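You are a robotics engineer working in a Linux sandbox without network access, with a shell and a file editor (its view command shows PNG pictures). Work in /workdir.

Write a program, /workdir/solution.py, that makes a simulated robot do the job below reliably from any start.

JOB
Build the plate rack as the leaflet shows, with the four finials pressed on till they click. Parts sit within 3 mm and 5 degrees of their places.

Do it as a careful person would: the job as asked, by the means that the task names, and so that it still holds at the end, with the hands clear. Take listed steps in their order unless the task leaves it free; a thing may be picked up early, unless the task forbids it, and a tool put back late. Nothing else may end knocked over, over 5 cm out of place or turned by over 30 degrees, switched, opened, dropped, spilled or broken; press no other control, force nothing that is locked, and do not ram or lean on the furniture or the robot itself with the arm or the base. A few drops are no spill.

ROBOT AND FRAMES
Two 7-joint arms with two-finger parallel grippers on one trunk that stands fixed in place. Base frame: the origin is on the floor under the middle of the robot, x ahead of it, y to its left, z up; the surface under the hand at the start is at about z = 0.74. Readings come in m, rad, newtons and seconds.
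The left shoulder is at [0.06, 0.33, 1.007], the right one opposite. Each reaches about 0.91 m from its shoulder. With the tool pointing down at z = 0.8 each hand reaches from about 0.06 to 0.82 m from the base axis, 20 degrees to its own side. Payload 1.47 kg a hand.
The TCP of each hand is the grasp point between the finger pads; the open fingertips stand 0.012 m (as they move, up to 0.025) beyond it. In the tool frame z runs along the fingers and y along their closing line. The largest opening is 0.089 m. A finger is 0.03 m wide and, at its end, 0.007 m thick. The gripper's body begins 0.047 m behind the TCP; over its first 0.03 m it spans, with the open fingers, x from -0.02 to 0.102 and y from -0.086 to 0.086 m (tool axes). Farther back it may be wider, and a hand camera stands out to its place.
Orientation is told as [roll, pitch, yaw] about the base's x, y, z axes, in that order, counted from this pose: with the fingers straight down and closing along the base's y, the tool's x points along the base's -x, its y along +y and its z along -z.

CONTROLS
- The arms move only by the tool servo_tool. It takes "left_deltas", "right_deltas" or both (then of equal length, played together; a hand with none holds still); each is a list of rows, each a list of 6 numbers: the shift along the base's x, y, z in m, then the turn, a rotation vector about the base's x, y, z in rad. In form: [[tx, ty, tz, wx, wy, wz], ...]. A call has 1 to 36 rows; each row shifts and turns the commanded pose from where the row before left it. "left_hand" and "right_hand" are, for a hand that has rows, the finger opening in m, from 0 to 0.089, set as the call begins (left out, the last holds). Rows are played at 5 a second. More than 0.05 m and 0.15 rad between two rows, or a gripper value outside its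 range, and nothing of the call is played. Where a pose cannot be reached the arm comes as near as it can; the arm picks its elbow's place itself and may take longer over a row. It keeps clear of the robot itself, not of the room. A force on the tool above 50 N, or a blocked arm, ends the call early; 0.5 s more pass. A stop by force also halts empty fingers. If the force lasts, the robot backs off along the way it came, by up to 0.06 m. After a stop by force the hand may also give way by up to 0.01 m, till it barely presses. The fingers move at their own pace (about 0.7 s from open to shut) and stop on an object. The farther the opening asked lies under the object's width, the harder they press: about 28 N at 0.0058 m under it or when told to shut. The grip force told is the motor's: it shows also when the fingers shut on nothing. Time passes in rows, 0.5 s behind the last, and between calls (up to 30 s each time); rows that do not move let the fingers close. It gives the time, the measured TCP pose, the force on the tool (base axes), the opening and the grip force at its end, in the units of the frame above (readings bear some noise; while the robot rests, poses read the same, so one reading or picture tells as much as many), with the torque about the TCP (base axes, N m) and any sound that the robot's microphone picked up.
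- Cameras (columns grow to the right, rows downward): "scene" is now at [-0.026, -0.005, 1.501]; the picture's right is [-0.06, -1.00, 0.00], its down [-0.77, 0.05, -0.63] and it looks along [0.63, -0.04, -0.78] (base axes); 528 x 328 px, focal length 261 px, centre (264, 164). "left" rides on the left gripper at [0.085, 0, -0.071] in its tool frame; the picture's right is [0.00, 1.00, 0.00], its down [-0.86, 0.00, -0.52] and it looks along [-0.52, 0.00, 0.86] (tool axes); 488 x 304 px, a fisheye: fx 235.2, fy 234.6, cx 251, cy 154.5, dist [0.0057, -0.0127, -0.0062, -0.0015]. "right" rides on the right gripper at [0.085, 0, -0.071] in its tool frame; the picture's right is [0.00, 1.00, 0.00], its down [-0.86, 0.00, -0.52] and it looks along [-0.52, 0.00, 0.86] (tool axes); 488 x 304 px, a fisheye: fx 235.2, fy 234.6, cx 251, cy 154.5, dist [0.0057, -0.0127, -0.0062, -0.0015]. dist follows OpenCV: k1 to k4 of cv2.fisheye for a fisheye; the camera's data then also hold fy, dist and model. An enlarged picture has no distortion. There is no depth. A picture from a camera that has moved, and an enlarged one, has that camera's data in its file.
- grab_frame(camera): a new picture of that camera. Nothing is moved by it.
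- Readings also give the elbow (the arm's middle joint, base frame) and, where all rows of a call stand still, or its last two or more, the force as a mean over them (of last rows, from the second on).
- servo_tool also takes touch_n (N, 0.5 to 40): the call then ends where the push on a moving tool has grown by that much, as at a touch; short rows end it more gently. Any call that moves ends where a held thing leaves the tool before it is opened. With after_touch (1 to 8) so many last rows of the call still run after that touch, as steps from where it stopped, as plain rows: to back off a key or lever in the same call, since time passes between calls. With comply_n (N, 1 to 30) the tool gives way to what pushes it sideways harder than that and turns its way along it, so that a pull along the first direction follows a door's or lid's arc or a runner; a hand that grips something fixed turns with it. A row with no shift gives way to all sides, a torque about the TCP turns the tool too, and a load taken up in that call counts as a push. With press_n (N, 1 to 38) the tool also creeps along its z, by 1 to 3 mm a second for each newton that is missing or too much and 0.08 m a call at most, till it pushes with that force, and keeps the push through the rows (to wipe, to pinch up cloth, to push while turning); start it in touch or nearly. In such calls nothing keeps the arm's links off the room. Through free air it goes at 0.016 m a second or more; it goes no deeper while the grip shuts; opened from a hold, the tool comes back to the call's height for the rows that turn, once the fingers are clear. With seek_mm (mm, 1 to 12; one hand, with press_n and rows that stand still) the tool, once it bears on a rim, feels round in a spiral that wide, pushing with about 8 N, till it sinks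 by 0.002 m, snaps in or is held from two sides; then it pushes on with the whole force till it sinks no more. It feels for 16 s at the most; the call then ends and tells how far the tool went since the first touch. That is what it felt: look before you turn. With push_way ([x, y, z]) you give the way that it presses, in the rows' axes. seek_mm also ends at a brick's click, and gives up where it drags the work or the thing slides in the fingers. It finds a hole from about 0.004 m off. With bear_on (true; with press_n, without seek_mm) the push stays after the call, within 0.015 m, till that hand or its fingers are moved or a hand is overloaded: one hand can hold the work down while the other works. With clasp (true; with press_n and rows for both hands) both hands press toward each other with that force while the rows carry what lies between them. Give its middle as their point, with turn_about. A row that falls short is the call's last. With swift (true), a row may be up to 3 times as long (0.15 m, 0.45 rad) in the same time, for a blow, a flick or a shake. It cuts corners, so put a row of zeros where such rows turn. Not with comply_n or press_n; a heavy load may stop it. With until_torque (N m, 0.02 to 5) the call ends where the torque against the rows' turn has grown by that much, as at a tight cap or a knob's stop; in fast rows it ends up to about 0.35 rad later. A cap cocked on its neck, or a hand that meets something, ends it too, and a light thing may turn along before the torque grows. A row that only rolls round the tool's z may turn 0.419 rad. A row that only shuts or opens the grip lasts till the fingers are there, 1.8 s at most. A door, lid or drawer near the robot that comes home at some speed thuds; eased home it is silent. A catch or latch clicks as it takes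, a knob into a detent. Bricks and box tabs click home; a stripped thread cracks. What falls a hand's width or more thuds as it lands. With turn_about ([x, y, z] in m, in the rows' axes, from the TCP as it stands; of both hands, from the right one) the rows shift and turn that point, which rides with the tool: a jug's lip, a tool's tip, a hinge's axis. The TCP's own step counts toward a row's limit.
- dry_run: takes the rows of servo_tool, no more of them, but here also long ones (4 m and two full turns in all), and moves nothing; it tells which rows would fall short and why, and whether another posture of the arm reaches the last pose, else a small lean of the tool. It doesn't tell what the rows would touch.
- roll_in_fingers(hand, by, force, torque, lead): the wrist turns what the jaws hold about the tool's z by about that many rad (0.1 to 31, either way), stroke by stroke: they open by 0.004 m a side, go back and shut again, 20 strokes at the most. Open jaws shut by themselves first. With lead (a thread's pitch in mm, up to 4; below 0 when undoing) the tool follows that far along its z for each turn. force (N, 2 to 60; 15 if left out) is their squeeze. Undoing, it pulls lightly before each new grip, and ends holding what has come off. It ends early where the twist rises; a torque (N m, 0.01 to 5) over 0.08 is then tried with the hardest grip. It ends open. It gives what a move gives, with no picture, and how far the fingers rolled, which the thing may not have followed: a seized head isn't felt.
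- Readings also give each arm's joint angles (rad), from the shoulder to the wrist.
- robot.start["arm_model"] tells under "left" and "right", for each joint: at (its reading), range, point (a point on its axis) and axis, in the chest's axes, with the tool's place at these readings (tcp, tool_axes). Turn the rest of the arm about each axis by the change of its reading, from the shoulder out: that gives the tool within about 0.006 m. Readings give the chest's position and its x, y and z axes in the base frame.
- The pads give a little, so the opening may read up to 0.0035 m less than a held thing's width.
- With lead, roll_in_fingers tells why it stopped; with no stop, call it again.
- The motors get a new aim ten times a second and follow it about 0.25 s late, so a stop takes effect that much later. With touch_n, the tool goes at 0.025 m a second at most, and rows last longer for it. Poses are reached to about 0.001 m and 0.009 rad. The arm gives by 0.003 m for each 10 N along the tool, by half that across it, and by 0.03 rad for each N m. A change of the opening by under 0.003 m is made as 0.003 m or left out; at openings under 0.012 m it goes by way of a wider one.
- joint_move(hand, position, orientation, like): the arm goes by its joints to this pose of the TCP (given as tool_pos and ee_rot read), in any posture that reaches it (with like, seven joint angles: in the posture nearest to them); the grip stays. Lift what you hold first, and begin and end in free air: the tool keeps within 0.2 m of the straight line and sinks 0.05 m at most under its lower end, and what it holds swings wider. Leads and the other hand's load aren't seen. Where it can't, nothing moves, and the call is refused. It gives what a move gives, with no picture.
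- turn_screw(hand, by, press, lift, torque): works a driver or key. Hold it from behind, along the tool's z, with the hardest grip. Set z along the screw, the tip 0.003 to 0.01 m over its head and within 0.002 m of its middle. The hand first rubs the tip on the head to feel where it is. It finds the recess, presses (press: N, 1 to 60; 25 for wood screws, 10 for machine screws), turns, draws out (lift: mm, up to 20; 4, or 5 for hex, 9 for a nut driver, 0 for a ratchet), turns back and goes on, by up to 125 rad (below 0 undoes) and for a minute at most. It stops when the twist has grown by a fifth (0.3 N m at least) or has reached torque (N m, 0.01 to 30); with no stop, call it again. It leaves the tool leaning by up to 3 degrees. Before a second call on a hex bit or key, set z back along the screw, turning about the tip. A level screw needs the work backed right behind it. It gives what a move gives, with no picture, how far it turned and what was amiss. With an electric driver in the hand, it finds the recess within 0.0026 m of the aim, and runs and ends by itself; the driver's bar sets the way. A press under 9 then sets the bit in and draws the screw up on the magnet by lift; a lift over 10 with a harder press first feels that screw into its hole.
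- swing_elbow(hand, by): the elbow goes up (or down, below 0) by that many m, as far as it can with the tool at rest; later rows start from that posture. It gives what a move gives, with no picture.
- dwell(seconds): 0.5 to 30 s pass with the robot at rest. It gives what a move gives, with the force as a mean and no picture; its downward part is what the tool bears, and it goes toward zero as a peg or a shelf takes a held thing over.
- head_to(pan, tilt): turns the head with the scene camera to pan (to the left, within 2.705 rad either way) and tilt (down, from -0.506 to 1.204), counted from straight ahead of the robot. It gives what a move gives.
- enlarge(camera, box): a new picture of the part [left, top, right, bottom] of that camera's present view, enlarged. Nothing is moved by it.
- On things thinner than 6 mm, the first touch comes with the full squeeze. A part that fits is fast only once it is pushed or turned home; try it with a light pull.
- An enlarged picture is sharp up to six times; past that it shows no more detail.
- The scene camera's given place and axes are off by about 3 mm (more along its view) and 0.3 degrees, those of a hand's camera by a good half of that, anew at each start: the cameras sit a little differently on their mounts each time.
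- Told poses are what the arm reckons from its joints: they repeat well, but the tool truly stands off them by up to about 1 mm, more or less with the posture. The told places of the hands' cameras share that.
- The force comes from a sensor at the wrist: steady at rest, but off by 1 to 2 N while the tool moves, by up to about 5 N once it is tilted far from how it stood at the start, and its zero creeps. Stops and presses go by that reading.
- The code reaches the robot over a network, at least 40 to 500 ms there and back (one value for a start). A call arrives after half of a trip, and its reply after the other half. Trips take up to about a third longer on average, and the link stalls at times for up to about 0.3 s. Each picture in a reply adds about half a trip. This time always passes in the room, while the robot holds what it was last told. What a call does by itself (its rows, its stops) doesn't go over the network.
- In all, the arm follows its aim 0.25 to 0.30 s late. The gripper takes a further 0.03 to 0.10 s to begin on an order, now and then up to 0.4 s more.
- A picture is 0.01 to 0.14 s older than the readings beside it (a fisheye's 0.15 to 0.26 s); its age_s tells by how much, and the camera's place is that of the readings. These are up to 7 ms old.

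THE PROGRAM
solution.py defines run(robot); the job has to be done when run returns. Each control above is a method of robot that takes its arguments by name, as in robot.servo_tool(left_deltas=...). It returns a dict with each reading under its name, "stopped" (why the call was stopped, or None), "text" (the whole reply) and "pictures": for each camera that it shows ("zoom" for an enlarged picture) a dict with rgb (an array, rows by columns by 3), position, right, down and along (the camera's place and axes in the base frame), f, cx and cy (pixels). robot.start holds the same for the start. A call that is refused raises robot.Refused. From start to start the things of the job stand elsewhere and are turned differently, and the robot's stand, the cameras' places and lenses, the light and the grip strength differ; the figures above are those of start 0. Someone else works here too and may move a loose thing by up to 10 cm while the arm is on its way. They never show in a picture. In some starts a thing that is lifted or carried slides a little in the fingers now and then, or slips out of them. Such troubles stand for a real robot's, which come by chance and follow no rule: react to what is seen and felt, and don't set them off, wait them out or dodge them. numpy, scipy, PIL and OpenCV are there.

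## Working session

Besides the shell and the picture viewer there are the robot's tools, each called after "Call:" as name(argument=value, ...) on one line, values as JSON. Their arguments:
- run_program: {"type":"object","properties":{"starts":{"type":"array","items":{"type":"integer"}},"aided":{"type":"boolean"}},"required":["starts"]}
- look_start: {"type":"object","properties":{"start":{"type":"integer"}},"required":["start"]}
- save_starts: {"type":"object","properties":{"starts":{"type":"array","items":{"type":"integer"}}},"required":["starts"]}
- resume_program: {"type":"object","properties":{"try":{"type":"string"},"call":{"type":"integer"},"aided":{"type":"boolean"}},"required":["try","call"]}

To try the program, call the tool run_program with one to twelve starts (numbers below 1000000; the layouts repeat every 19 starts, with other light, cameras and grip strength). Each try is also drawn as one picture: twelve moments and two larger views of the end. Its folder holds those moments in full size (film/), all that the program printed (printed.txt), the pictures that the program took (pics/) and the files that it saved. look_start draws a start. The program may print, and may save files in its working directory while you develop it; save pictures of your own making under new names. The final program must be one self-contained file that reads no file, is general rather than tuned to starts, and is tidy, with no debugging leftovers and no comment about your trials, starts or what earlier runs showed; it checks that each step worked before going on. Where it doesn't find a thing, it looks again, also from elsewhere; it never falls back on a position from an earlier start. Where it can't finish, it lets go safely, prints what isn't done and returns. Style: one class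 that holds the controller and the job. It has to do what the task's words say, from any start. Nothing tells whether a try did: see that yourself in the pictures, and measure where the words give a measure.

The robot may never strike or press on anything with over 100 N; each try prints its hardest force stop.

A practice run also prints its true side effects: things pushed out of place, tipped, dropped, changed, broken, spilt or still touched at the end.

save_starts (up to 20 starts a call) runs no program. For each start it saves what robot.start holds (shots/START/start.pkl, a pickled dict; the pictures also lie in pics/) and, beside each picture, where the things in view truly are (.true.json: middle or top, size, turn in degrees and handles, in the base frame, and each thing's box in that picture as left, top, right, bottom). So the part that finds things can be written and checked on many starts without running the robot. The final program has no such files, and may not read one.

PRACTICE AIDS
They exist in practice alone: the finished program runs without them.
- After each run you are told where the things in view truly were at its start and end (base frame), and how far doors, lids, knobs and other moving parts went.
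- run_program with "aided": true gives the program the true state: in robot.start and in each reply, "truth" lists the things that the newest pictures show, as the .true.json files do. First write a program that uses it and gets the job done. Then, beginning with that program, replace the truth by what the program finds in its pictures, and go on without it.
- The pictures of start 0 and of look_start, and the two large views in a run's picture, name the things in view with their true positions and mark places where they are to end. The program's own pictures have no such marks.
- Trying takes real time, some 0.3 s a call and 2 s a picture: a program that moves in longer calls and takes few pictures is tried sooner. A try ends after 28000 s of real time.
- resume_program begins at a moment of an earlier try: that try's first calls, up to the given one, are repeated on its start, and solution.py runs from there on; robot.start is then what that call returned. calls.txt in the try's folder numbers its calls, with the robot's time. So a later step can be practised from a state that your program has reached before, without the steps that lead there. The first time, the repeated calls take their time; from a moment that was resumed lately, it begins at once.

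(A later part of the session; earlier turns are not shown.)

```bash
cd /workdir; cat src/c_fit.py src/d_find.py
```

```text
    # ------------------------------------------------------------------ fitting outlines

    def view_of(self, camera, picture):
        """An enlarged picture with its camera's corrected pose, and the hands as they stood."""
        told = self.told_pose(picture)
        return SimpleNamespace(
            camera=camera, told=told, pose=told @ twist(self.mount[camera]), f=picture['f'],
            centre=np.array([picture['cx'], picture['cy']]) - 0.5, maps={},
            rgb=blur(np.asarray(picture['rgb'], np.float32), 0.7), screens=self.hand_screens(camera))

    def edge_points(self, view, things):
        """The things' outline points that the view shows, with their normals in the picture."""
        eye = view.pose[:3, 3]
        points, tangents, owners = [], [], []
        for k, thing in enumerate(things):
            step = np.clip(5 * length(thing.pose[:3, 3] - eye) / view.f, 0.0012, 0.004)
            where, along = outline(thing.kind, thing.pose, eye, step)
            points.append(where)
            tangents.append(along)
            owners.append(np.full(len(where), k))
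        points, tangents, owners = map(np.concatenate, (points, tangents, owners))
        pixels, depth = project(view, points)
        along = project(view, points + 1e-4 * tangents)[0] - pixels
        keep = ((pixels > 6) & (pixels < np.array(view.rgb.shape[1::-1]) - 7)).all(1)
        keep &= (depth > 0.03) & (length(along) * depth / view.f > 2e-5)
        for solid in view.screens:
            keep[keep] = ~hidden(points[keep], eye, solid, 0.0005)
        for other in self.things:
            own = np.array([other is thing for thing in things])[owners]
            for solid in solids(other.kind, other.pose):
                for among, grow in ((keep & ~own, 0.0004), (keep & own, -0.0007)):
                    if among.any() and (grow > 0 or solid[2]):
                        keep[among] = ~hidden(points[among], eye, solid, grow)
        along = along[keep] / length(along[keep])[:, None]
        return SimpleNamespace(points=points[keep], pixels=pixels[keep],
                               normals=along[:, ::-1] * (1, -1),
                               unit=np.maximum(0.8, 0.00025 * view.f / depth[keep]))

    @staticmethod
    def edge_maps(view, reach):
        """For twelve directions, how much of an edge (up to 255) lies within that many pixels."""
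        if 0 not in view.maps:
            level = blur(view.rgb.mean(2), 4)[..., None] + 25
            gx = cv2.Sobel(view.rgb, -1, 1, 0) / (8 * level)
            gy = cv2.Sobel(view.rgb, -1, 0, 1) / (8 * level)
            xx, xy, yy = (blur((a * b).mean(2), 1.2) for a, b in ((gx, gx), (gx, gy), (gy, gy)))
            across = [np.sqrt(abs(xx * c * c + 2 * xy * c * s + yy * s * s))
                      for c, s in ((np.cos(a), np.sin(a)) for a in np.arange(12) * np.pi / 12)]
            excess = [np.maximum(across[k] - 1.5 * across[k - 6], 0) for k in range(12)]
            view.maps[0] = np.array([255 * e / (e + 0.012) for e in excess], np.uint8)
        if reach not in view.maps:
            disc = cv2.getStructuringElement(cv2.MORPH_ELLIPSE, (reach | 1, reach | 1))
            view.maps[reach] = np.array([blur(cv2.dilate(m, disc), reach / 2)
                                         for m in view.maps[0]])
        return view.maps[reach]

    def search(self, views, group):
        """Moves a group to the pose within its doubt that puts its outline on the most edges."""
        sigma = np.r_[group.sigma, np.zeros(2 * len(views))]
        seen = []
        for k, view in enumerate(views):
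            edge = self.edge_points(view, group.things)
            if len(edge.points) >= 8:
                few = slice(None, None, 1 + len(edge.points) // 250)
                motion = np.zeros((len(edge.points[few]), 2, len(sigma)))
                motion[..., :6] = pixel_motion(view, edge.points[few], group.frame)
                motion[..., 6 + 2 * k:8 + 2 * k] = np.eye(2)
                sigma[6 + 2 * k:8 + 2 * k] = (len(views) > 1) * 2 * np.median(edge.unit)
                angle = np.arctan2(edge.normals[few, 1], edge.normals[few, 0])
                seen.append((view, edge.pixels[few], motion,
                             np.round(angle * 12 / np.pi).astype(int) % 12))
        if not seen:
            return
        best, width = np.zeros((1, len(sigma))), 1.0
        for count in (3000, 1200, 1000, 800, 600, 600):
            # The pose as it was believed stays in the race to the end.
            best = np.r_[best, np.zeros((5, len(sigma)))]
            tries = best[self.random.integers(len(best), size=count)]
            tries = np.r_[best, tries + width * self.random.normal(size=tries.shape)]
            score = -0.004 * (tries ** 2).sum(1)
            for view, pixels, motion, direction in seen:
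                scatter = 0.3 * width * np.sqrt(((motion * sigma) ** 2).sum((1, 2)).mean())
                maps = self.edge_maps(view, int(2 ** np.clip(np.round(np.log2(scatter)), 0, 4)))
                x, y = np.moveaxis(pixels[..., None] + motion @ (tries * sigma).T + 0.5, 1, 0)
                x = np.clip(x, 0, maps.shape[2] - 1).astype(int)
                y = np.clip(y, 0, maps.shape[1] - 1).astype(int)
                score += maps[direction[:, None], y, x].mean(0) / (255 * len(seen))
            best, width = tries[np.argsort(-score)[:30]], width * 0.45
        self.shift_group(group, best[0, :6] * group.sigma)

    def match(self, view, group, window):
        """Pairs the group's outline points with the nearest clear edges of the picture."""
        edge = self.edge_points(view, group.things)
        if len(edge.points) < 8:
            return None
        steps = np.arange(-2 * window - 2, 2 * window + 3) / 2
        across = edge.normals * edge.unit[:, None]
        line = edge.pixels[:, None] + steps[:, None] * across[:, None]
        colour = np.mean([sample(view.rgb, line + side * edge.normals[:, None, ::-1] * (1, -1))
                          for side in (-1.5, 0, 1.5)], 0)
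        change = length(colour[:, 2:] - colour[:, :-2]) / (colour.mean((1, 2))[:, None] + 25)
        before, at, after = change[:, :-2], change[:, 1:-1], change[:, 2:]
        merit = at / (at + 0.15) * ((at >= before) & (at > after))
        pick = (np.arange(len(at)), (merit / (1 + (steps[2:-2] / window) ** 2)).argmax(1))
        bend = np.minimum(before[pick] - 2 * at[pick] + after[pick], -1e-6)
        offset = steps[2:-2][pick[1]] + np.clip((before[pick] - after[pick]) / bend / 4, -0.3, 0.3)
        return SimpleNamespace(
            view=view, group=group, local=apply(inverse(group.frame), edge.points),
            target=edge.pixels + offset[:, None] * across, normals=edge.normals / edge.unit[:, None],
            trust=np.clip(merit[pick] * 5 - 0.4, 0, 1), miss=offset)

    @staticmethod
    def group(things, sigma, frame=None):
        """Things that move as one, with the doubt about each of the six motions of a frame."""
        frame = things[0].pose.copy() if frame is None else frame
        return SimpleNamespace(things=things, frame=frame, start=frame, sigma=np.array(sigma),
                               quality=0.0, count=0, support=0)

    @staticmethod
    def shift_group(group, step):
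        moved = group.frame @ twist(step)
        for thing in group.things:
            thing.pose = squared(moved @ inverse(group.frame) @ thing.pose)
        group.frame = moved

    def adjust(self, matches, groups, mounts, doubt, tolerance):
        """One robust least-squares step for the groups' poses and the cameras' mounts."""
        cameras = list(mounts)
        sigma = np.concatenate([g.sigma for g in groups] + [doubt[c] for c in cameras])
        off = np.concatenate([untwist(inverse(g.start) @ g.frame) for g in groups]
                             + [mounts[c] - self.mount[c] for c in cameras])
        normal, pull = np.diag(sigma ** -2.0), -off / sigma ** 2
        for m in matches:
            points = apply(m.group.frame, m.local)
            m.miss = ((m.target - project(m.view, points)[0]) * m.normals).sum(1)
            slope = np.zeros((len(points), len(sigma) // 6, 6))
            own = [g is m.group for g in groups].index(True)
            for column, frame, sign in ((own, m.group.frame, 1),
                                        (len(groups) + cameras.index(m.view.camera), m.view.pose, -1)):
                slope[:, column] = sign * np.einsum('ni,nij->nj', m.normals,
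                                                    pixel_motion(m.view, points, frame))
            slope = slope.reshape(len(points), -1)
            weight = m.trust / (1 + (m.miss / tolerance) ** 2) ** 2 * min(1, 100 / len(points))
            normal += slope.T @ (weight[:, None] * slope)
            pull += slope.T @ (weight * m.miss)
        steps = np.linalg.solve(normal, pull).reshape(-1, 6)
        for group, step in zip(groups, steps):
            self.shift_group(group, step)
        for camera, step in zip(cameras, steps[len(groups):]):
            mounts[camera] = mounts[camera] + step
        for m in matches:
            m.view.pose = m.view.told @ twist(mounts[m.view.camera])

    def fit(self, views, groups, search=True):
        """Fits groups of things to the views; each group's quality is the share of it found."""
        mounts = {view.camera: self.mount[view.camera] for view in views}
        for view in views:
            view.pose = view.told @ twist(mounts[view.camera])
        for group in groups if search else ():
            self.search(views, group)
        matches = []
        for window in (6, 4, 3, 2):
            matches = [self.match(view, group, window) for view in views for group in groups]
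            matches = [m for m in matches if m]
            for tolerance in (window, window / 2, window / 2):
                self.adjust(matches, groups, mounts, MOUNT_PLAY, tolerance)
        for group in groups:
            own = [m for m in matches if m.group is group]
            group.quality, group.count = self.agreement(own)
            group.support = sum(self.agreement([m])[0] > 0.55 for m in own)
            if group.things[0].kind in ('base', 'rail') and self.is_off_by_a_hole(views, group):
                group.quality = 0.0
        return matches

    @staticmethod
    def agreement(matches):
        """The share of the outline points that lie on an edge, and how many points there are."""
        found = [m.trust * (abs(m.miss) < 1.2) for m in matches if m]
        count = sum(map(len, found))
        return sum(map(sum, found)) / max(count, 20), count

    def is_off_by_a_hole(self, views, group):
        """Whether a drilled board would fit better one hole farther along."""
        along = group.frame[:3, :3].T @ group.things[0].pose[:3, 0] * (PITCHES[1] - PITCHES[0])
        rivals = []
        for step in (np.r_[along, 0, 0, 0], np.r_[-along, 0, 0, 0]):
            self.shift_group(group, step)
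            rivals.append(self.agreement([self.match(view, group, 2) for view in views])[0])
            self.shift_group(group, -step)
        return max(rivals) > group.quality

    # ------------------------------------------------------------------ finding things

    def all_of(self, *kinds, state=None):
        return [thing for thing in self.things if thing.kind in kinds and state in (None, thing.state)]

    def forget(self, thing):
        self.things = [other for other in self.things if other is not thing]
        self.last_seen[thing.kind] = thing.pose

    @staticmethod
    def tints(rgb):
        """Redness, yellowness and brightness, on a log scale."""
        logs = np.log(rgb + 6)
        return np.stack([logs[..., 0] - logs[..., 1], logs[..., 1] - logs[..., 2], logs.mean(-1)], -1)

    def colours(self, rgb, camera):
        """Masks of the pixels that have the colour of each material."""
        table, wood_redness = self.palette.get(camera, self.palette['scene'])
        red, yellow, light = np.moveaxis((self.tints(rgb) - table) / (wood_redness, wood_redness, 1), -1, 0)
        return {'table': (red < 0.35) & (abs(yellow) < 0.3),
                'paper': (red > 0.3) & (red < 0.75) & (yellow < 0) & (light > 0.1),
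                'orange': (red > 1.1) & (yellow > 0.6),
                'wood': (red > 0.72) & (red < 1.35) & (yellow < 0.5) & (light > 0.1),
                'walnut': (red > 1.25) & (yellow < 0.75) & (light < 0.2)}

    def top_view(self, views):
        """The head camera's views laid onto the table, sorted into colours."""
        level = self.table + 0.02
        grid = np.stack(np.broadcast_arrays(MAP_X[:, None], MAP_Y, level), -1)
        rgb, seen = np.zeros(grid.shape, np.float32), np.zeros(grid.shape[:2], bool)
        for view in sorted(views, key=lambda view: view.f):
            pixels = project(view, grid)[0]
            inside = ((pixels > 1) & (pixels < np.array(view.rgb.shape[1::-1]) - 2)).all(-1)
            rgb[inside] = sample(view.rgb, pixels)[inside]
            seen |= inside
        top = SimpleNamespace(views=views, eye=views[0].pose[:3, 3], level=level)
        seen &= ~self.shadow(top, views[0].screens)
        if 'scene' not in self.palette:
            middle = self.tints(rgb[seen & (abs(grid[..., 0] - 0.6) < 0.25) & (abs(grid[..., 1]) < 0.5)])
            green = middle[:, 0] < np.percentile(middle[:, 0], 10) + 0.04
            self.palette['scene'] = [np.median(middle[green], 0), 0.175]
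        vars(top).update({name: mask & seen for name, mask in self.colours(rgb, 'scene').items()})
        return top

    @staticmethod
    def along_sight(top, points, level):
        """Where the lines of sight to these points cross a level."""
        return top.eye + (points - top.eye) * ((level - top.eye[2]) / (points[..., 2:] - top.eye[2]))

    def shadow(self, top, bodies):
        """The cells of the top view that these solids cover."""
        mask = np.zeros((len(MAP_X), len(MAP_Y)), np.uint8)
        for frame, half, is_round in bodies:
            points = corners((frame, half + 0.002, is_round))
            points[:, 2] = np.minimum(points[:, 2], top.eye[2] - 0.01)
            cells = (self.along_sight(top, points, top.level)[:, 1::-1] - (MAP_Y[0], MAP_X[0])) / CELL
            cv2.fillConvexPoly(mask, cv2.convexHull(np.round(cells).astype(np.int32)), 1)
        return mask > 0

    def unexplained(self, top, mask):
        """The part of a mask that lies over the table and that no known thing covers."""
        known = [solid for thing in self.things for solid in solids(thing.kind, thing.pose)]
        return mask & ~self.shadow(top, known) & self.table_top

    def best_overlay(self, top, mask, weigh, radius, yaws, level):
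        """The score and pose at which a pattern of weights covers the most of a mask."""
        steps = np.arange(-round(radius / CELL), round(radius / CELL) + 1) * CELL
        x, y = np.meshgrid(steps, steps, indexing='ij')
        best = (-1.0, None)
        for yaw in yaws:
            weights = weigh(x * np.cos(yaw) + y * np.sin(yaw), y * np.cos(yaw) - x * np.sin(yaw))
            weights = (weights / weights[weights > 0].sum()).astype(np.float32)
            score = cv2.filter2D(mask.astype(np.float32), -1, weights, borderType=cv2.BORDER_CONSTANT)
            row, column = np.unravel_index(score.argmax(), score.shape)
            if score[row, column] > best[0]:
                spot = self.along_sight(top, np.array([MAP_X[row], MAP_Y[column], top.level]), level)
                best = (score[row, column], upright(spot, yaw))
        return best

    def find_board(self, top, kind, mask, level, yaws=np.radians(np.arange(0, 180, 3))):
        """The pose of the best match for a board whose top lies at that level, or None."""
        (long, wide, thick), holes, _ = BOARDS[kind]

        def weigh(x, y):
            outside = np.maximum(abs(x) - long / 2, abs(y) - wide / 2)
            weights = np.where(outside < 0, 1.0, -0.7 * (outside < 0.012))
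            for hole_x, hole_y in holes:
                weights[np.hypot(x - hole_x, y - hole_y) < BORE] = -1
            return weights

        score, frame = self.best_overlay(top, self.unexplained(top, mask), weigh,
                                         np.hypot(long, wide) / 2 + 0.015, yaws, level)
        return raised(frame, -thick) if score > 0.25 else None

    def adopt(self, views, guesses, sigma, need, pivot=np.eye(4)):
        """Fits each guess (a list of things) and keeps the best one if it is really there."""
        known, best = self.things, None
        for things in guesses:
            self.things = known + things
            group = self.group(things, sigma, things[0].pose @ pivot)
            self.fit(views, [group])
            if group.quality > (best.quality if best else need):
                best = group
        self.things = known + (best.things if best else [])
        return best

    def find_base(self, top):
        """Finds the base, with all that has been built on it."""
        rack = self.rack() if self.base else [thing_at('base', upright((0, 0, 0), np.pi / 2), 'built')]
        self.things = [thing for thing in self.things if thing.state not in ('built', 'started')]
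        frame = self.find_board(top, 'base', top.wood, self.table + 0.022)
        if frame is not None:
            yaw = yaw_of(rack[0].pose)
            move = upright(frame[:3, 3], wrap(yaw_of(frame) - yaw, np.pi) + yaw) @ inverse(rack[0].pose)
            for thing in rack:
                thing.pose = move @ thing.pose
            if self.adopt(top.views, [rack], (0.004, 0.004, FIXED, FIXED, FIXED, 0.03), 0.45):
                self.base = rack[0]
                return
        self.things += rack * (self.base is not None)
        raise RuntimeError('the base is not to be seen')

    def find_holder(self, top):
        """Finds the peg holder, full of pegs, and which way round it stands."""
        frame = self.find_board(top, 'holder', top.orange, self.table + 0.013)
        if frame is not None:
            frames = [upright((*frame[:2, 3], self.table), yaw_of(frame) + flip) for flip in (0, np.pi)]
            guesses = [[thing_at('holder', frame, 'fixed')]
                       + [thing_at(kind, frame @ pose(spot), 'stored') for kind, spot in POCKETS]
                       for frame in frames]
            self.adopt(top.views, guesses, (0.008, 0.012, FIXED, FIXED, FIXED, 0.03), 0.3)

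    def find_battens(self, top):
        def weigh(x, y):
            outside = np.maximum(abs(x) - 0.113, abs(abs(y) - 0.084) - 0.008)
            return np.where(outside < 0, 1.0, -0.3 * (outside < 0.02))

        score, frame = self.best_overlay(top, self.unexplained(top, top.orange), weigh, 0.17,
                                         np.radians(np.arange(0, 180, 5)), self.table + 0.01)
        if score > 0.05:
            pair = [thing_at('batten', frame @ pose((0, y, -0.01)), 'fixed') for y in (-0.084, 0.084)]
            self.adopt(top.views, [pair], (0.012, 0.003, FIXED, FIXED, FIXED, 0.01), 0.0)

    def find_leaflet(self, top):
        """The leaflet is only an obstacle: a sheet that leans back from its lower edge."""
        def weigh(x, y):
            return np.where((abs(x) < 0.217) & (y > 0) & (y < 0.03), 1.0,
                            -1.0 * ((abs(x) < 0.25) & (abs(y) < 0.03)))

        score, frame = self.best_overlay(top, top.paper & (MAP_X[:, None] > 0.55), weigh, 0.26,
                                         np.radians(np.arange(-130, -49, 3)), self.table)
        if score > 0.2:
            self.things.append(thing_at('leaflet', frame @ pose(rotation=turn([-0.55, 0, 0])), 'fixed'))

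    def find_bar(self, top, kind):
        """Finds a rail or a strip, which may lie on the battens, off them, or askew on one."""
        mask = top.wood if kind == 'rail' else top.walnut
        frame = self.find_board(top, kind, mask, self.table + 0.008 + BOARDS[kind][0][2])
        if frame is None:
            return None
        guesses = [[thing_at(kind, frame @ about_middle(kind, turn([roll, 0, 0])))]
                   for roll in (0, -0.7, 0.7)]
        return self.adopt(top.views, guesses, (0.005, 0.003, 0.003, 0.15, 0.03, 0.025), 0.4)

    def blobs(self, top, mask, smallest, largest):
        """The patches of a mask with an area in that range, each as points on the map's level."""
        mask = cv2.morphologyEx(self.unexplained(top, mask).astype(np.uint8), cv2.MORPH_OPEN,
                                np.ones((3, 3), np.uint8))
        count, labels, stats, _ = cv2.connectedComponentsWithStats(mask)
        for label in np.argsort(-stats[1:, cv2.CC_STAT_AREA]) + 1:
            if smallest < stats[label, cv2.CC_STAT_AREA] * CELL ** 2 < largest:
                rows, columns = np.nonzero(labels == label)
                yield np.c_[MAP_X[rows], MAP_Y[columns], np.full(len(rows), top.level)]

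    def find_finials(self, top):
        for blob in self.blobs(top, top.walnut | top.orange, 0.00012, 0.002):
            spot = self.along_sight(top, blob.mean(0), self.table + 0.014)
            if len(self.all_of('finial')) < 4:
                self.adopt(top.views, [[thing_at('finial', raised(pose(spot), -0.014))]],
                           (0.006, 0.006, FIXED, FIXED, FIXED, FIXED), 0.55)

    def find_missing(self, top):
        """Looks in a top view for everything that the model lacks."""
        if not self.all_of('leaflet'):
            self.find_leaflet(top)
        if not self.all_of('holder'):
            self.find_holder(top)
        for kind in ('rail', 'strip'):
            while len(self.all_of(kind)) < 2 and self.find_bar(top, kind):
                pass
        if not self.all_of('batten'):
            self.find_battens(top)
        self.find_finials(top)

    def map_table(self, top):
        """Notes the table's outline, its near edge and where it is bare."""
        table = cv2.morphologyEx(top.table.astype(np.uint8), cv2.MORPH_CLOSE, np.ones((13, 13), np.uint8))
        row = (table[:, abs(MAP_Y) < 0.15].mean(1) > 0.7).argmax()
        self.table_edge = self.along_sight(top, np.array([MAP_X[row], 0, top.level]), self.table)[0] + 0.015
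        self.bare = cv2.distanceTransform(table, cv2.DIST_L2, 3) * CELL
        patches = cv2.findContours(np.uint8(self.bare > 0.015), cv2.RETR_EXTERNAL, cv2.CHAIN_APPROX_SIMPLE)[0]
        rim = cv2.convexHull(np.concatenate([p for p in patches if cv2.contourArea(p) * CELL ** 2 > 0.02]))
        inside = cv2.dilate(cv2.fillConvexPoly(np.zeros_like(table), rim, 1), np.ones((11, 11), np.uint8))
        self.table_top = (inside > 0) & (MAP_X[:, None] > self.table_edge)

    def survey(self):
        """Looks over the whole table with the head camera, both arms aside."""
        self.use(None)
        self.lens['scene'] = self.robot.grab_frame(camera='scene')['pictures']['scene']
        views = [self.view_of('scene', self.lens['scene'])]
        for near, far in ((0.3, 0.62), (0.56, 0.98)):
            for middle in (0.42, 0.0, -0.42):
                views.append(self.look('scene', [(x, middle + y, self.table)
                                                 for x in (near, far) for y in (-0.23, 0.23)]))
        top = self.top_view(views)
        top.views = views[1:]
        self.top = top
        self.map_table(top)
        if self.base is None or not self.refit(top.views, self.rack_group(0.005)):
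            self.find_base(top)
        self.check_known(top.views)
        if self.site is None:
            self.find_missing(top)

    def rack(self):
        return [self.base] + [thing for thing in self.things
                              if thing.state in ('built', 'started') and thing is not self.base]

    def rack_group(self, doubt=0.002):
        return self.group(self.rack(), (doubt, doubt, FIXED, FIXED, FIXED, 5 * doubt))

    def loose_group(self, part):
        """A loose part with the freedom that its way of lying leaves it."""
        if part.kind in BOARDS:
            return self.group([part], (0.006, 0.003, 0.006, 0.08, 0.03, 0.015))
        if part.state == 'stored':
            return self.group([part], (0.0015, 0.0015, 0.0003, 0.008, 0.008, FIXED))
        swing = (0.2 if part.kind == 'finial' else 0.03) if off_kilter(part) else FIXED
        return self.group([part], (0.004, 0.004, FIXED, FIXED, FIXED, swing), pose(centre_of(part)))

    def seat_group(self, part, doubt):
        """A part in its slot, of which only the height is in doubt, and a bar's slope."""
        slope = 5 * doubt if part.kind in BOARDS else 0.003
        return self.group([part], (0.0003, 0.0003, doubt, 0.003, slope, FIXED))

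    def refit(self, views, group, need=0.5):
        """Fits a group anew. Returns if it is there, or None if too little of it is in view."""
        poses = [thing.pose for thing in group.things]
        self.fit(views, [group])
        if group.count >= 20 and group.quality > need:
            return True
        for thing, frame in zip(group.things, poses):
            thing.pose = frame
        return False if group.count >= 20 else None

    def check_known(self, views):
        """Refits what the model holds, and forgets the loose things that are no longer there."""
        for holder in self.all_of('holder'):
            pegs = self.all_of('post', 'dowel', state='stored')
            self.refit(views, self.group([holder] + pegs, (0.004, 0.004, FIXED, FIXED, FIXED, 0.01)))
        if self.all_of('batten'):
            self.refit(views, self.group(self.all_of('batten'), (0.004, 0.004, FIXED, FIXED, FIXED, 0.01)))
        for part in self.all_of(*SLOTS, state='loose'):
            swing = 0.02 if part.kind in BOARDS or off_kilter(part) else FIXED
            slid = self.group([part], (0.004, 0.004, FIXED, FIXED, FIXED, swing), pose(centre_of(part)))
            if self.refit(views, slid, 0.65) is False:
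                self.forget(part)
```

```bash
cd /workdir; cat src/d_stray.py
```

```text
    # ------------------------------------------------------------------ finding parts that fell

    def expected(self, view):
        """What the model puts at each pixel: its depth, and the name of its colour."""
        size = np.array(view.rgb.shape[1::-1])
        pixels = np.stack(np.meshgrid(*map(np.arange, size)), -1)
        far = apply(view.pose, 2 * np.dstack([(pixels - view.centre) / view.f, np.ones(size[::-1])]))
        share, colour = np.zeros(size[::-1]), np.full(size[::-1], 'table', 'U6')
        bodies = [(solid, 'hand') for solid in view.screens]
        # The leaflet's print is masked, but not its foot, against which parts come to rest.
        bodies += [(solid, COLOUR[thing.kind]) for thing in self.things for solid in
                   solids(thing.kind, thing.pose @ pose(0.06 * UP * (thing.kind == 'leaflet')))]
        for solid, name in bodies:
            grow = {'hand': 0.003, 'paper': 0.02}.get(name, 0.001)
            ends = project(view, corners((solid[0], solid[1] + grow, False)))[0]
            ends = np.clip(ends, 0, size).astype(int)
            box = np.s_[ends[:, 1].min():ends[:, 1].max() + 2, ends[:, 0].min():ends[:, 0].max() + 2]
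            nearness = crossing(far[box], view.pose[:3, 3], solid, grow)
            colour[box][nearness > share[box]] = name
            share[box] = np.maximum(share[box], nearness)
        return 2 * (1 - share) * ~np.isin(colour, ('hand', 'paper')), colour

    def clues(self, view, kind):
        """The view with only those edges and colours that speak for an unknown part of a kind."""
        depth, colour = self.expected(view)
        edge = self.edge_points(view, self.things)
        along = edge.normals[:, ::-1] * (1, -1) * 16 * edge.unit[:, None]
        unknown = np.ones(depth.shape, np.uint8)
        cv2.polylines(unknown, np.stack([edge.pixels - along / 2, edge.pixels + along / 2], 1).astype(np.int32),
                      False, 0, 5)
        masks, own = self.colours(view.rgb, view.camera), COLOUR[kind]
        other = masks['table'] | masks['paper'] | masks['orange' if own == 'wood' else 'wood']
        hue = np.where(masks[own], np.where(colour == own, 0.2, 1.0), -1.0 * other)
        self.edge_maps(view, 1)
        return SimpleNamespace(pose=view.pose, f=view.f, centre=view.centre, depth=depth,
                               hue=blur(hue, 2), maps={0: view.maps[0] * unknown * (depth > 0)})

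    @staticmethod
    def pixels_of(clue, points):
        """The rows and columns of points in a view, and which of them nothing hides."""
        pixels, depth = project(clue, points)
        inside = np.clip(pixels + 0.5, 0, np.array(clue.depth.shape[::-1]) - 1)
        at = inside[..., 1].astype(int), inside[..., 0].astype(int)
        return at, (inside == pixels + 0.5).all(-1) & (depth < clue.depth[at] + 0.004)

    def likeness(self, clues, kind, middles, axes, blurred):
        """How well sticks with these middles and axes (length, width, thickness) suit the clues."""
        if kind in BOARDS:
            half = np.array(BOARDS[kind][0]) / 2
            along = np.linspace(-0.95, 0.95, 12) * half[0]
        else:
            along = np.linspace(-0.9, 0.9, 10) * middle_of(kind)[2]
            radius = np.interp(along + middle_of(kind)[2], *TURNED[kind].T[::-1])
        line = middles[:, None] + along[:, None] * axes[:, None, 0]
        height = line[..., 2] - self.table
        over_base = distance(middles * (1, 1, 0) + self.table * UP, solids('base', self.base.pose)[0]) < 0.01
        score = 40 * np.minimum(height.min(1) - 0.004, 0) - np.where(over_base, 0.7, 2) * height.mean(1)
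        for clue in clues:
            side = np.cross(axes[:, 0], middles - clue.pose[:3, 3])
            side /= length(side)[:, None]
            if kind in BOARDS:
                radius = (abs(np.einsum('nij,nj->ni', axes, side)) @ half)[:, None]
            normal = project(clue, middles + 0.001 * side)[0] - project(clue, middles)[0]
            direction = np.round(np.arctan2(normal[:, 1], normal[:, 0]) * 12 / np.pi).astype(int) % 12
            scale = clue.f / length(middles[0] - clue.pose[:3, 3])
            maps = self.edge_maps(clue, int(2 ** np.clip(np.round(np.log2(blurred * scale)), 0, 4)))
            edges = []
            for sign in (1, -1):
                at, shown = self.pixels_of(clue, line + sign * radius[..., None] * side[:, None])
                edges.append(maps[(direction[:, None], *at)] * shown / 255)
            at, shown = self.pixels_of(clue, line)
            merit = np.minimum(*edges) + np.mean(edges, 0) + clue.hue[at] - 0.5
            score += (merit * shown).mean(1) / len(clues)
        return score

    def stray_poses(self, clues, kind, spot, radius):
        """The likeliest poses of an unknown part of a kind that lies or stands near a spot."""
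        points = self.random.uniform((-radius, -radius, 0.003), (radius, radius, 0.22), (360000, 3))
        points += (*spot[:2], self.table)
        points = points[self.table_top[cell_of(points)]]
        promise = np.zeros(len(points))
        for clue in clues:
            at, shown = self.pixels_of(clue, points)
            promise += shown * (clue.hue + blur(clue.maps[0].max(0), 5) / 128 - 0.5)[at]
        seeds = np.repeat(points[np.argsort(-promise)[:3000]], 20, 0)
        lying = self.random.normal(size=seeds.shape)
        lying[:, 2] *= self.random.random(len(seeds)) ** 2
        ways = np.where(self.random.random((len(seeds), 1)) < 0.1, UP, lying / length(lying)[:, None])
        reach = half_length(kind)
        tries = np.c_[seeds + reach * ways * self.random.uniform(-1, 1, (len(seeds), 1)), ways,
                      self.random.normal(size=seeds.shape) * 0.3 + UP]
        for blurred, keep in ((0.007, 600), (0.005, 300), (0.004, 150), (0.003, 80), (0.002, 40), (0.001, 40)):
            ways = tries[:, 3:6] / length(tries[:, 3:6])[:, None]
            across = np.cross(tries[:, 6:], ways)
            across /= length(across)[:, None]
            axes = np.stack([ways, across, np.cross(ways, across)], 1)
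            score = self.likeness(clues, kind, tries[:, :3], axes, blurred)
            order = np.argsort(-score)
            places = np.unique(np.round(tries[order, :3] / (3 * blurred)), axis=0, return_index=True)[1]
            best = order[np.sort(places)[:keep]]
            found = [(tries[k, :3], axes[k]) for k in best if score[k] > 0.1]
            parents = np.repeat(np.c_[tries[best, :3], ways[best], axes[best, 2]], 12000 // keep, 0)
            noise = self.random.normal(size=parents.shape) * np.repeat((0.6, 0.7 / reach, 100), 3)
            noise[:, :3] += 2 * self.random.normal(size=(len(noise), 1)) * parents[:, 3:6]
            tries = parents + blurred * noise * self.random.random((len(noise), 1))
        return found

    def has_its_colour(self, clues, part):
        """Whether the views show a part's material where it is thought to be."""
        reach = half_length(part.kind) * axis_of(part)
        line = centre_of(part) + np.linspace(-0.85, 0.85, 24)[:, None] * reach
        hues = []
        for clue in clues:
            at, shown = self.pixels_of(clue, line)
            hues += list(clue.hue[at][shown])
        return sum(hue > 0.1 for hue in hues) > 0.4 * len(hues)

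    def find_stray(self, views, kind, spot, radius, need):
        """An unknown part of a kind that at least two of the views show, or None."""
        tried, found, known = [], [], self.things
        clues = [self.clues(view, kind) for view in views]
        for middle, axes in self.stray_poses(clues, kind, spot, radius):
            if len(tried) == 3 or any(length(middle - other) < 0.02 for other in tried):
                continue
            tried.append(middle)
            if kind in BOARDS:
                turns = [axes.T @ turn([roll, 0, 0]) for roll in (0, -0.6, 0.6, np.pi / 2)]
                sigma = (0.006, 0.003, 0.003, 0.15, 0.02, 0.02)
            elif kind == 'finial':
                turns = [np.eye(3)] + [turn(yaw * UP) @ turn([0, np.pi / 2, 0])
                                       for yaw in np.arange(8) * np.pi / 4]
                sigma = (0.002, 0.002, 0.002, 0.15, 0.15, FIXED)
            else:
                turns = [axes[[1, 2, 0]].T @ turn([flip, 0, 0]) for flip in (0, np.pi)]
                sigma = (0.002, 0.002, 0.005, 0.03, 0.03, FIXED)
            guesses = [[thing_at(kind, pose(middle, axes) @ pose(-middle_of(kind)))] for axes in turns]
            found.append(self.adopt(views, guesses, sigma, need, pose(middle_of(kind))))
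            self.things = known
        found = [group for group in found if group and group.support >= 2
                 and self.has_its_colour(clues, group.things[0])
                 and lowest(kind, group.things[0].pose) > self.table - 0.008]
        return max(found, key=lambda group: group.quality).things[0] if found else None

    def settle(self, part):
        """Corrects the pose of a part that was found, by what it must be resting on."""
        kind = part.kind
        if part.pose[2, 2] < 0 and kind in REVERSIBLE:
            part.pose = part.pose @ flip_of(kind)
        if kind == 'finial' and lean_of(part.pose) < 0.6:
            part.pose = pose(centre_of(part) - middle_of(kind))
        if lowest(kind, part.pose) < self.table + 0.004:
            part.pose = raised(part.pose, self.table - lowest(kind, part.pose))
        for slot in self.open_slots(kind):
            place = self.base.pose @ pose(slot)
            off = apply(inverse(place), centre_of(part)) - middle_of(kind)
            depth = 0.002 if kind in BOARDS else ENTRY[kind] - 0.003
            askew = kind in BOARDS and abs(wrap(yaw_of(part.pose) - yaw_of(place), np.pi)) > 0.03
            if length(off[:2]) < 0.004 and -0.005 < off[2] < depth and lean_of(part.pose) < 0.08 and not askew:
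                part.pose, part.state, part.slot = raised(place, off[2]), 'started', slot

    def scout(self, spot, radius):
        """Views of the ground round a spot: one by the head, and two from hands held high."""
        points = corners((pose(spot), np.array([radius, radius, 0.02]), True))
        self.use(None)
        views = [self.look('scene', points)]
        hands = sorted(SIDE, key=lambda hand: -length(spot - SHOULDER[hand]))
        for off, hand in itertools.product((0, 0.9, -0.9), hands):
            tools = (self.vantage(hand, spot, off, away) for away in np.arange(0.26, 0.6, 0.03))
            tool = next((t for t in tools if t is not None and t[2, 3] > self.table + HEADROOM), None)
            if tool is not None and len(views) < 3:
                self.travel(hand, tool, grip=0.089)
                views.append(self.look(hand, points))
        return views

    def likely_spots(self, kind):
        """Where a part was last seen, stray patches of its colour, hidden places, then everywhere."""
        top = self.top
        spots = [self.last_seen[kind][:3, 3]] if kind in self.last_seen else []
        spots += [blob.mean(0) for blob in self.blobs(top, getattr(top, COLOUR[kind]), 0.0001, 0.02)][:3]
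        spots += [self.along_sight(top, thing.pose[:3, 3] + 0.1 * UP, self.table)
                  for thing in self.all_of('holder', 'base')]
        spots += [(self.table_edge + x, y) for y in (0.18, -0.18, 0.52, -0.52) for x in (0.14, 0.48)]
        spots = np.array([(*spot[:2], self.table + 0.02) for spot in spots])
        return [spot for k, spot in enumerate(spots) if (length(spots[:k] - spot) > 0.07).all()]

    def find_seated(self, views):
        """Looks for a dowel that has fallen right into its slot. Returns if there is one."""
        for slot in SLOTS['dowel']:
            if not any(part.slot == slot for part in self.all_of('dowel')):
                part = thing_at('dowel', self.base.pose @ pose(slot), 'started')
                self.things.append(part)
                group = self.seat_group(part, 0.005)
                if self.refit(views, group, 0.65) and group.support >= 2:
                    part.slot = slot
                    return True
                self.things.pop()
        return False

    def hunt(self, kind):
        """Searches the table for a missing part, and measures it. Returns if it was found."""
        for spot in self.likely_spots(kind):
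            views = self.scout(spot, 0.2)
            if kind == 'dowel' and self.find_seated(views):
                return True
            part = self.find_stray(views, kind, spot, 0.25, 0.55)
            if part is not None:
                spot, radius = centre_of(part), 0.17 if kind in BOARDS else 0.04 + middle_of(kind)[2]
                part = self.find_stray(self.scout(spot, radius), kind, spot, radius, 0.65)
            if part is not None:
                self.things.append(part)
                self.settle(part)
                return True
        return False

    def take_stock(self):
        """Hunts for the missing parts; one that is not found waits until its turn has come."""
        for kind, slots in SLOTS.items():
            while len(self.all_of(kind)) < len(slots) and kind not in self.lost:
                if not self.hunt(kind):
                    self.lost.add(kind)
```

```bash
cd /workdir; cat src/e_plan.py
```

```text
    # ------------------------------------------------------------------ planning

    def hand_skin(self, opening):
        """Points on the hand in the tool's frame, and the room that each should be given."""
        key = round(opening, 3)
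        if key not in self.skins:
            steps = 4 * [0.006] + 2 * [0.01] + [0.013, 0.013, 0.02, 0.013, 0.013]
            patches = [skin(solid, step) for solid, step in zip(hand_solids(np.eye(4), key), steps)]
            room = [np.full(len(patch), 0.005 * (k > 5)) for k, patch in enumerate(patches)]
            self.skins[key] = np.concatenate(patches), np.concatenate(room)
        return self.skins[key]

    def gap(self, points, room=0.0, skip=()):
        """The least distance from these points to any known thing, up to 0.06."""
        least = 0.06
        low, high = points.min(0) - least - np.max(room), points.max(0) + least + np.max(room)
        for thing in self.things:
            if not any(thing is other for other in skip):
                for solid in solids(thing.kind, thing.pose):
                    extent = abs(solid[0][:3, :3]) @ solid[1]
                    if ((solid[0][:3, 3] + extent > low) & (solid[0][:3, 3] - extent < high)).all():
                        least = min(least, (distance(points, solid) - room).min())
        return least

    def clearance(self, hand, tool, opening, skip=()):
        """The hand's distance from the things on the table; below zero if it meets the table."""
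        points, room = self.hand_skin(opening)
        points = apply(tool, points)
        wrist = wrist_of(hand, tool)
        above = min((points[:, 2] - room).min() + 0.001, wrist[2] - 0.06) - self.table
        if above < 0:
            return above
        return min(self.gap(points, room, skip), self.gap(wrist[None], 0.06, skip))

    def can_reach(self, hand, tool):
        """Whether a pose is in reach, and not like one that has failed."""
        return reachable(hand, tool) and not any(
            hand == other and apart(tool, failed) < 0.02 for other, failed in self.shunned)

    @staticmethod
    def part_skin(kind, frame):
        return np.concatenate([skin(solid, 0.01) for solid in solids(kind, frame)])

    @staticmethod
    def drawn_in(hand, tool):
        """The pose, brought toward the shoulder until the arm reaches it."""
        tool = tool.copy()
        while stretch(hand, tool) > 0.638:
            tool[:3, 3] -= 0.002 * unit(tool[:3, 3] - SHOULDER[hand])
        return tool

    def route(self, hand, goal, opening=None):
        """Tool poses that lead to a goal, by the lowest way over everything in between."""
        start, opening = self.aim[hand], self.opening(hand) if opening is None else opening
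        load = self.held if self.held is not None and self.held.hand == hand else None
        carried = self.part_skin(load.kind, load.grip) if load else None

        def room(tool):
            least = self.clearance(hand, tool, opening, [load])
            if load is None:
                return least
            points = apply(tool, carried)
            return min(least, self.gap(points, skip=[load]), points[:, 2].min() - self.table)

        def is_clear(tool):
            need = [min(at_end, squeeze) + flare * (length(tool[:2, 3] - end[:2, 3])
                                                    + 0.1 * abs(heading_of(tool) - heading_of(end)))
                    for end, at_end in ends]
            return room(tool) > min(0.02, *need) - 0.001

        ends = [(end, room(end)) for end in (start, goal)]
        # Out of a tight place, or into one, the hand may have to go along its fingers.
        for (squeeze, flare), backs in itertools.product(
                ((0.02, 0.5), (0.001, 0.1)), ((0, 0), (0.08, 0), (0, 0.08), (0.08, 0.08))):
            first, last = (end @ pose(-back * UP) for end, back in zip((start, goal), backs))
            for level in min(first[2, 3], last[2, 3]) + np.arange(0, 0.36, 0.015):
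                tops = [self.drawn_in(hand, raised(end, level - end[2, 3]))
                        for end in (first, last) if level > end[2, 3]]
                marks = [start, *[first][:bool(backs[0])], *tops, *[last][:bool(backs[1])], goal]
                way = [self.drawn_in(hand, step) for a, b in zip(marks, marks[1:])
                       for step in between(a, b, 0.039)][:-1] + [goal]
                if all(is_clear(tool) for a, b in zip([start] + way, way) for tool in between(a, b, 0.015)):
                    return way
        self.shunned.append((hand, goal))
        raise RuntimeError(f'there is no free way for the {hand} hand')

    def travel(self, hand, goal, grip=None):
        """Takes a hand to a goal, once the other one is out of the way."""
        self.use(hand)
        self.glide(hand, *self.route(hand, goal, grip), grip=grip)

    def stance(self, hand, part, frame, grip, lift, taking=False):
        """The best way to stand the hand on a part at that pose: (cost, tool, opening) or None."""
        options, best = [], None
        for twin in twins(part.kind, frame, bearing(hand, frame)):
            tool = twin @ grip.pose
            poses = tool, raised(tool, lift)
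            if all(self.can_reach(hand, p) for p in poses):
                off = abs(heading_of(tool) - bearing(hand, tool))
                strain = max(0.0, *(abs(stretch(hand, p) - 0.45) - 0.155 for p in poses))
                options.append((0.25 * off * (part.kind in TURNED) + 0.3 * max(0.0, off - 1.3)
                                + 8 * strain + abs(tool[2, 1]), tool))
        gaps = (0.01, 0.006, 0.003) if taking else (0.004,)
        for (cost, tool), gap in itertools.product(sorted(options, key=lambda o: o[0]), gaps):
            cost, opening = cost + 40 * (gaps[0] - gap), grip.width + 2 * gap
            if best and cost >= best[0]:
                continue
            free = self.clearance(hand, tool, opening, [part])
            cost += 120 * max(0.0, 0.005 - free)
            if free > 0.0005 + taking * part.margin and not (best and cost >= best[0]) and not (taking and any(
                    self.clearance(hand, raised(tool, h), opening) < 0 for h in (0.003, 0.02, 0.05))):
                best = (cost, tool, opening)
        return best

    def any_take(self, part):
        """The handiest way to take a part, wherever it is to go: (cost, tool, opening) or None."""
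        takes = (self.stance(hand, part, self.levelled(part), grip, 0.05, taking=True)
                 for grip in sorted(grips(part.kind), key=lambda grip: grip.cost) for hand in SIDE)
        return next(filter(None, takes), None)

    def plan(self, part, goal, aside=False):
        """Chooses a hand and a grip that bring a part to its place in the rack, or to one aside."""
        best, source = None, self.levelled(part)
        low = 0.019 if part.kind == 'dowel' and not aside else 0.005
        high = 0.012 + (0.03 if aside else ENTRY[part.kind])
        ways = [(grip.cost + 0.05 * (hand != self.working) + self.unrest * self.random.random(), hand, grip)
                for grip in grips(part.kind) for hand in SIDE if grip.usual or aside or off_kilter(part)]
        for cost, hand, grip in sorted(ways, key=lambda way: way[0]):
            if best and cost >= best.cost:
                break
            take = self.stance(hand, part, source, grip, 0.05, taking=True)
            if take is None or (best and cost + take[0] >= best.cost):
                continue
            give = self.stance(hand, part, raised(goal, low), grip, high - low)
            if give and not (best and cost + take[0] + give[0] >= best.cost):
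                best = SimpleNamespace(cost=cost + take[0] + give[0], hand=hand, opening=take[2],
                                       width=grip.width, take=inverse(source) @ take[1],
                                       hold=inverse(give[1]) @ raised(goal, low))
        return best

    def levelled(self, part):
        """A part's pose for gripping: a bar as the jaws will square it, resting as low as it does."""
        if part.kind not in BOARDS:
            return part.pose
        roll = roll_of(part.pose)
        rest = np.sign(roll) * np.pi / 2 * off_kilter(part)
        frame = part.pose @ about_middle(part.kind, turn([rest - roll, 0, 0]))
        return raised(frame, max(lowest(part.kind, part.pose), self.table) - lowest(part.kind, frame))

    @staticmethod
    def postures(part):
        """Lists of the ways in which a part may be left on the table, the most useful first."""
        if part.kind in BOARDS:
            # A bar on its edge is let go past its tipping point, so that it falls flat.
            roll = turn([0.9 * off_kilter(part), 0, 0])
            return [[turn(yaw * UP) @ roll for yaw in np.arange(4 if off_kilter(part) else 2) * np.pi / 2]]
        lying = [turn(yaw * UP) @ turn([0, np.pi / 2, 0]) for yaw in np.arange(-2, 6) * np.pi / 4]
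        return [[np.eye(3)], lying] if off_kilter(part) else [[np.eye(3)]]

    def free_spots(self, part, shun=None):
        """Poses on bare table for a part, near ones first, and well away from a shunned point."""
        kind, start = part.kind, centre_of(part)[:2]

        def is_free(spot, margin):
            points = self.part_skin(kind, spot)
            return (points[:, 0].min() > self.table_edge + 0.02 and self.gap(points, skip=[part]) > margin
                    and not self.in_the_way(part, spot, 0.05))

        places = [np.array([x, y, 0]) for x in np.arange(self.table_edge + 0.06, 0.7, 0.03)
                  for y in np.arange(-0.57, 0.58, 0.03)]
        places = [place for place in places if self.bare[cell_of(place)] > 0.03
                  and (shun is None or length((place - shun)[:2]) > 0.18)]
        for margin, postures in itertools.product((0.045, 0.025), self.postures(part)):
            spots = [pose(place, axes) @ pose(-middle_of(kind)) for place in places for axes in postures]
            spots.sort(key=lambda spot: length(apply(spot, middle_of(kind))[:2] - start)
                       + 0.1 * (kind in BOARDS) * abs(wrap(yaw_of(spot) - yaw_of(part.pose), np.pi)))
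            spots = (raised(spot, self.table - lowest(kind, spot)) for spot in spots)
            free = (spot for spot in spots if is_free(spot, margin))
            yield from itertools.islice(free, 20)
            yield from itertools.islice(free, 0, 600, 23)

    def sweep(self, site):
        """The base's poses on its way to a site."""
        shift = site[:3, 3] - self.base.pose[:3, 3]
        return [pose(share * shift) @ self.base.pose
                for share in np.linspace(0, 1, 2 + int(length(shift) / 0.02))]

    def in_the_way(self, thing, frame, margin, site=None):
        """Whether the base would come too near to a thing at that pose on its way to the site."""
        points = self.part_skin(thing.kind, frame)
        gaps = [distance(points, solids('base', step)[0]).min()
                for step in self.sweep(self.site if site is None else site)]
        return (min(gaps) < min(margin, gaps[0] - 0.002)
                or (thing.state == 'loose' and gaps[-1] < margin))

    def usable(self, part, frame):
        """Whether a part at that pose could be stood up, or taken to its slots once the rack stands."""
        known, was = self.things, part.pose
        part.pose = frame
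        if off_kilter(part):
            plan = self.plan(part, pose((*frame[:2, 3], self.table)), aside=True)
            part.pose = was
            return plan is not None and plan.cost < 2.2
        earlier = list(SLOTS)[:list(SLOTS).index(part.kind)]
        self.things = [thing for thing in known if thing.kind not in ('base', *earlier)]
        self.things += [thing_at(kind, self.site @ pose(slot)) for kind in earlier for slot in SLOTS[kind]]
        self.things.append(thing_at('base', self.site))
        plans = [self.plan(part, self.site @ pose(slot)) for slot in self.open_slots(part.kind)]
        self.things, part.pose = known, was
        good = sum(plan is not None and plan.cost < 1.6 + self.unrest for plan in plans)
        return good >= min(2, len(plans))

    def drag_way(self, part):
        """A hand, its pose on top of a part, and a stroke that brings the part to where it can be taken."""
        points, was = self.part_skin(part.kind, part.pose), part.pose
        axis = axis_of(part)
        tight = min(self.gap(points, skip=[part]), 0.0) - 0.002
        options = []
        for reach, angle in itertools.product((0.04, 0.08, 0.14), np.arange(16) * np.pi / 8):
            stroke = reach * turn(angle * UP)[:, 0]
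            # What rolls under the fingers goes half as far as they do.
            rolled = (stroke - axis * (stroke @ axis)) * (part.kind in TURNED)
            gaps = [self.gap(points + share * (stroke - rolled / 2), skip=[part]) for share in spread(0, 1.1, 0.2)]
            if length(rolled) < 0.045 and min(gaps) > tight and (points + stroke)[:, 0].min() > self.table_edge:
                options.append((0.2 * reach - gaps[-1] + 0.02 * self.unrest * self.random.random(),
                                angle, stroke, rolled))
        for _, angle, stroke, rolled in sorted(options, key=lambda option: option[0])[:20]:
            part.pose = pose(stroke - rolled / 2) @ was
            takeable, part.pose = self.any_take(part), was
            for tilt, along, swing, hand in itertools.product(
                    (0, 0.3, 0.6), (0, -0.25, 0.25, -0.45, 0.45), (0, np.pi, np.pi / 2, -np.pi / 2), SIDE if takeable else ()):
                spot = centre_of(part) + along * np.ptp(points @ axis) * axis
                spot[2] = points[length(points[:, :2] - spot[:2]) < 0.016, 2].max()
                axes = tool_axes(wrap(angle + swing), tilt)
                for lead in (-rolled / 4, 0.004 * stroke / length(stroke)):
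                    tool = pose(spot + lead - axes @ (-0.015 * (tilt > 0), 0, fingertip(0)), axes)
                    path = [raised(tool, 0.02)] + [pose(share * stroke) @ tool for share in np.linspace(0, 1, 5)]
                    if all(reachable(hand, step) and self.clearance(hand, step, 0.0, [part]) > 0.001 for step in path):
                        return hand, tool, stroke
        return None

    def tow_pose(self, shift):
        """A hand, and the pose that dips its fingers' corners into two holes of the base."""
        for tilt, row in itertools.product((0.6, 0.5, 0.75), sorted(ROWS, reverse=True)):
            spot = apply(self.base.pose, (0, row, 0.015))
            heading = wrap(yaw_of(self.base.pose) - np.pi / 2, np.pi)
            axes, ahead = tool_axes(heading, tilt), np.array([np.cos(heading), np.sin(heading), 0])
            corner = spot - 0.007 / np.tan(2 * tilt) * ahead
            tool = pose(corner - axes @ (-0.015, 0, fingertip(TOW_OPENING)), axes)
            path = [raised(tool, 0.05)] + [pose(share * shift) @ tool for share in np.linspace(0, 1, 5)]
            for hand in sorted(SIDE, key=lambda hand: abs(stretch(hand, tool) - 0.55)):
                if all(reachable(hand, step) and stretch(hand, step) > 0.26
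                       and self.clearance(hand, step, TOW_OPENING, self.all_of('base', 'finial')) > 0.004
                       for step in path):
                    return hand, tool
        return None

    def choose_site(self):
        """The nearest place for the base at which the hands reach the whole rack with ease."""
        def strain(site):
            ends = apply(site, SLOTS['post'])[:, :2]
            reach = {hand: length(ends - SHOULDER[hand][:2]) for hand in SIDE}
            middles = apply(site, [(-0.05, y, 0) for y in ROWS])[:, :2]
            over = [reach['left'].max() - 0.765, np.minimum(*reach.values()).max() - 0.68,
                    length(middles - SHOULDER['right'][:2]).max() - 0.675]
            shift = length(site[:2, 3] - self.base.pose[:2, 3])
            return shift + 0.08 * (shift > 0) + 5 * np.maximum(over, 0).sum()

        steps = 0.015 * np.arange(-20, 21)
        sites = sorted((pose((x, y, 0)) @ self.base.pose for x in steps for y in steps), key=strain)
        best = (np.inf, self.base.pose)
        for site in sites:
            cost, shift = strain(site), site[:3, 3] - self.base.pose[:3, 3]
            if cost > best[0]:
                break
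            if shift.any() and corners(solids('base', site)[0])[:, 0].min() < self.table_edge + 0.03:
                continue
            for thing in self.things:
                if thing.state in ('fixed', 'loose') and cost < best[0]:
                    price = {'finial': 0.04, 'rail': 0.15, 'strip': 0.15}.get(thing.kind, 2.0)
                    cost += price if self.in_the_way(thing, thing.pose, 0.018, site) else 0
                    if thing.kind in ('rail', 'strip'):
                        near = distance(self.part_skin(thing.kind, thing.pose), solids('base', site)[0])
                        cost += 2 * max(0.0, 0.065 - np.median(near))
            if cost < best[0] and (not shift.any() or self.tow_pose(shift)):
                best = (cost, site)
        return best[1]
```

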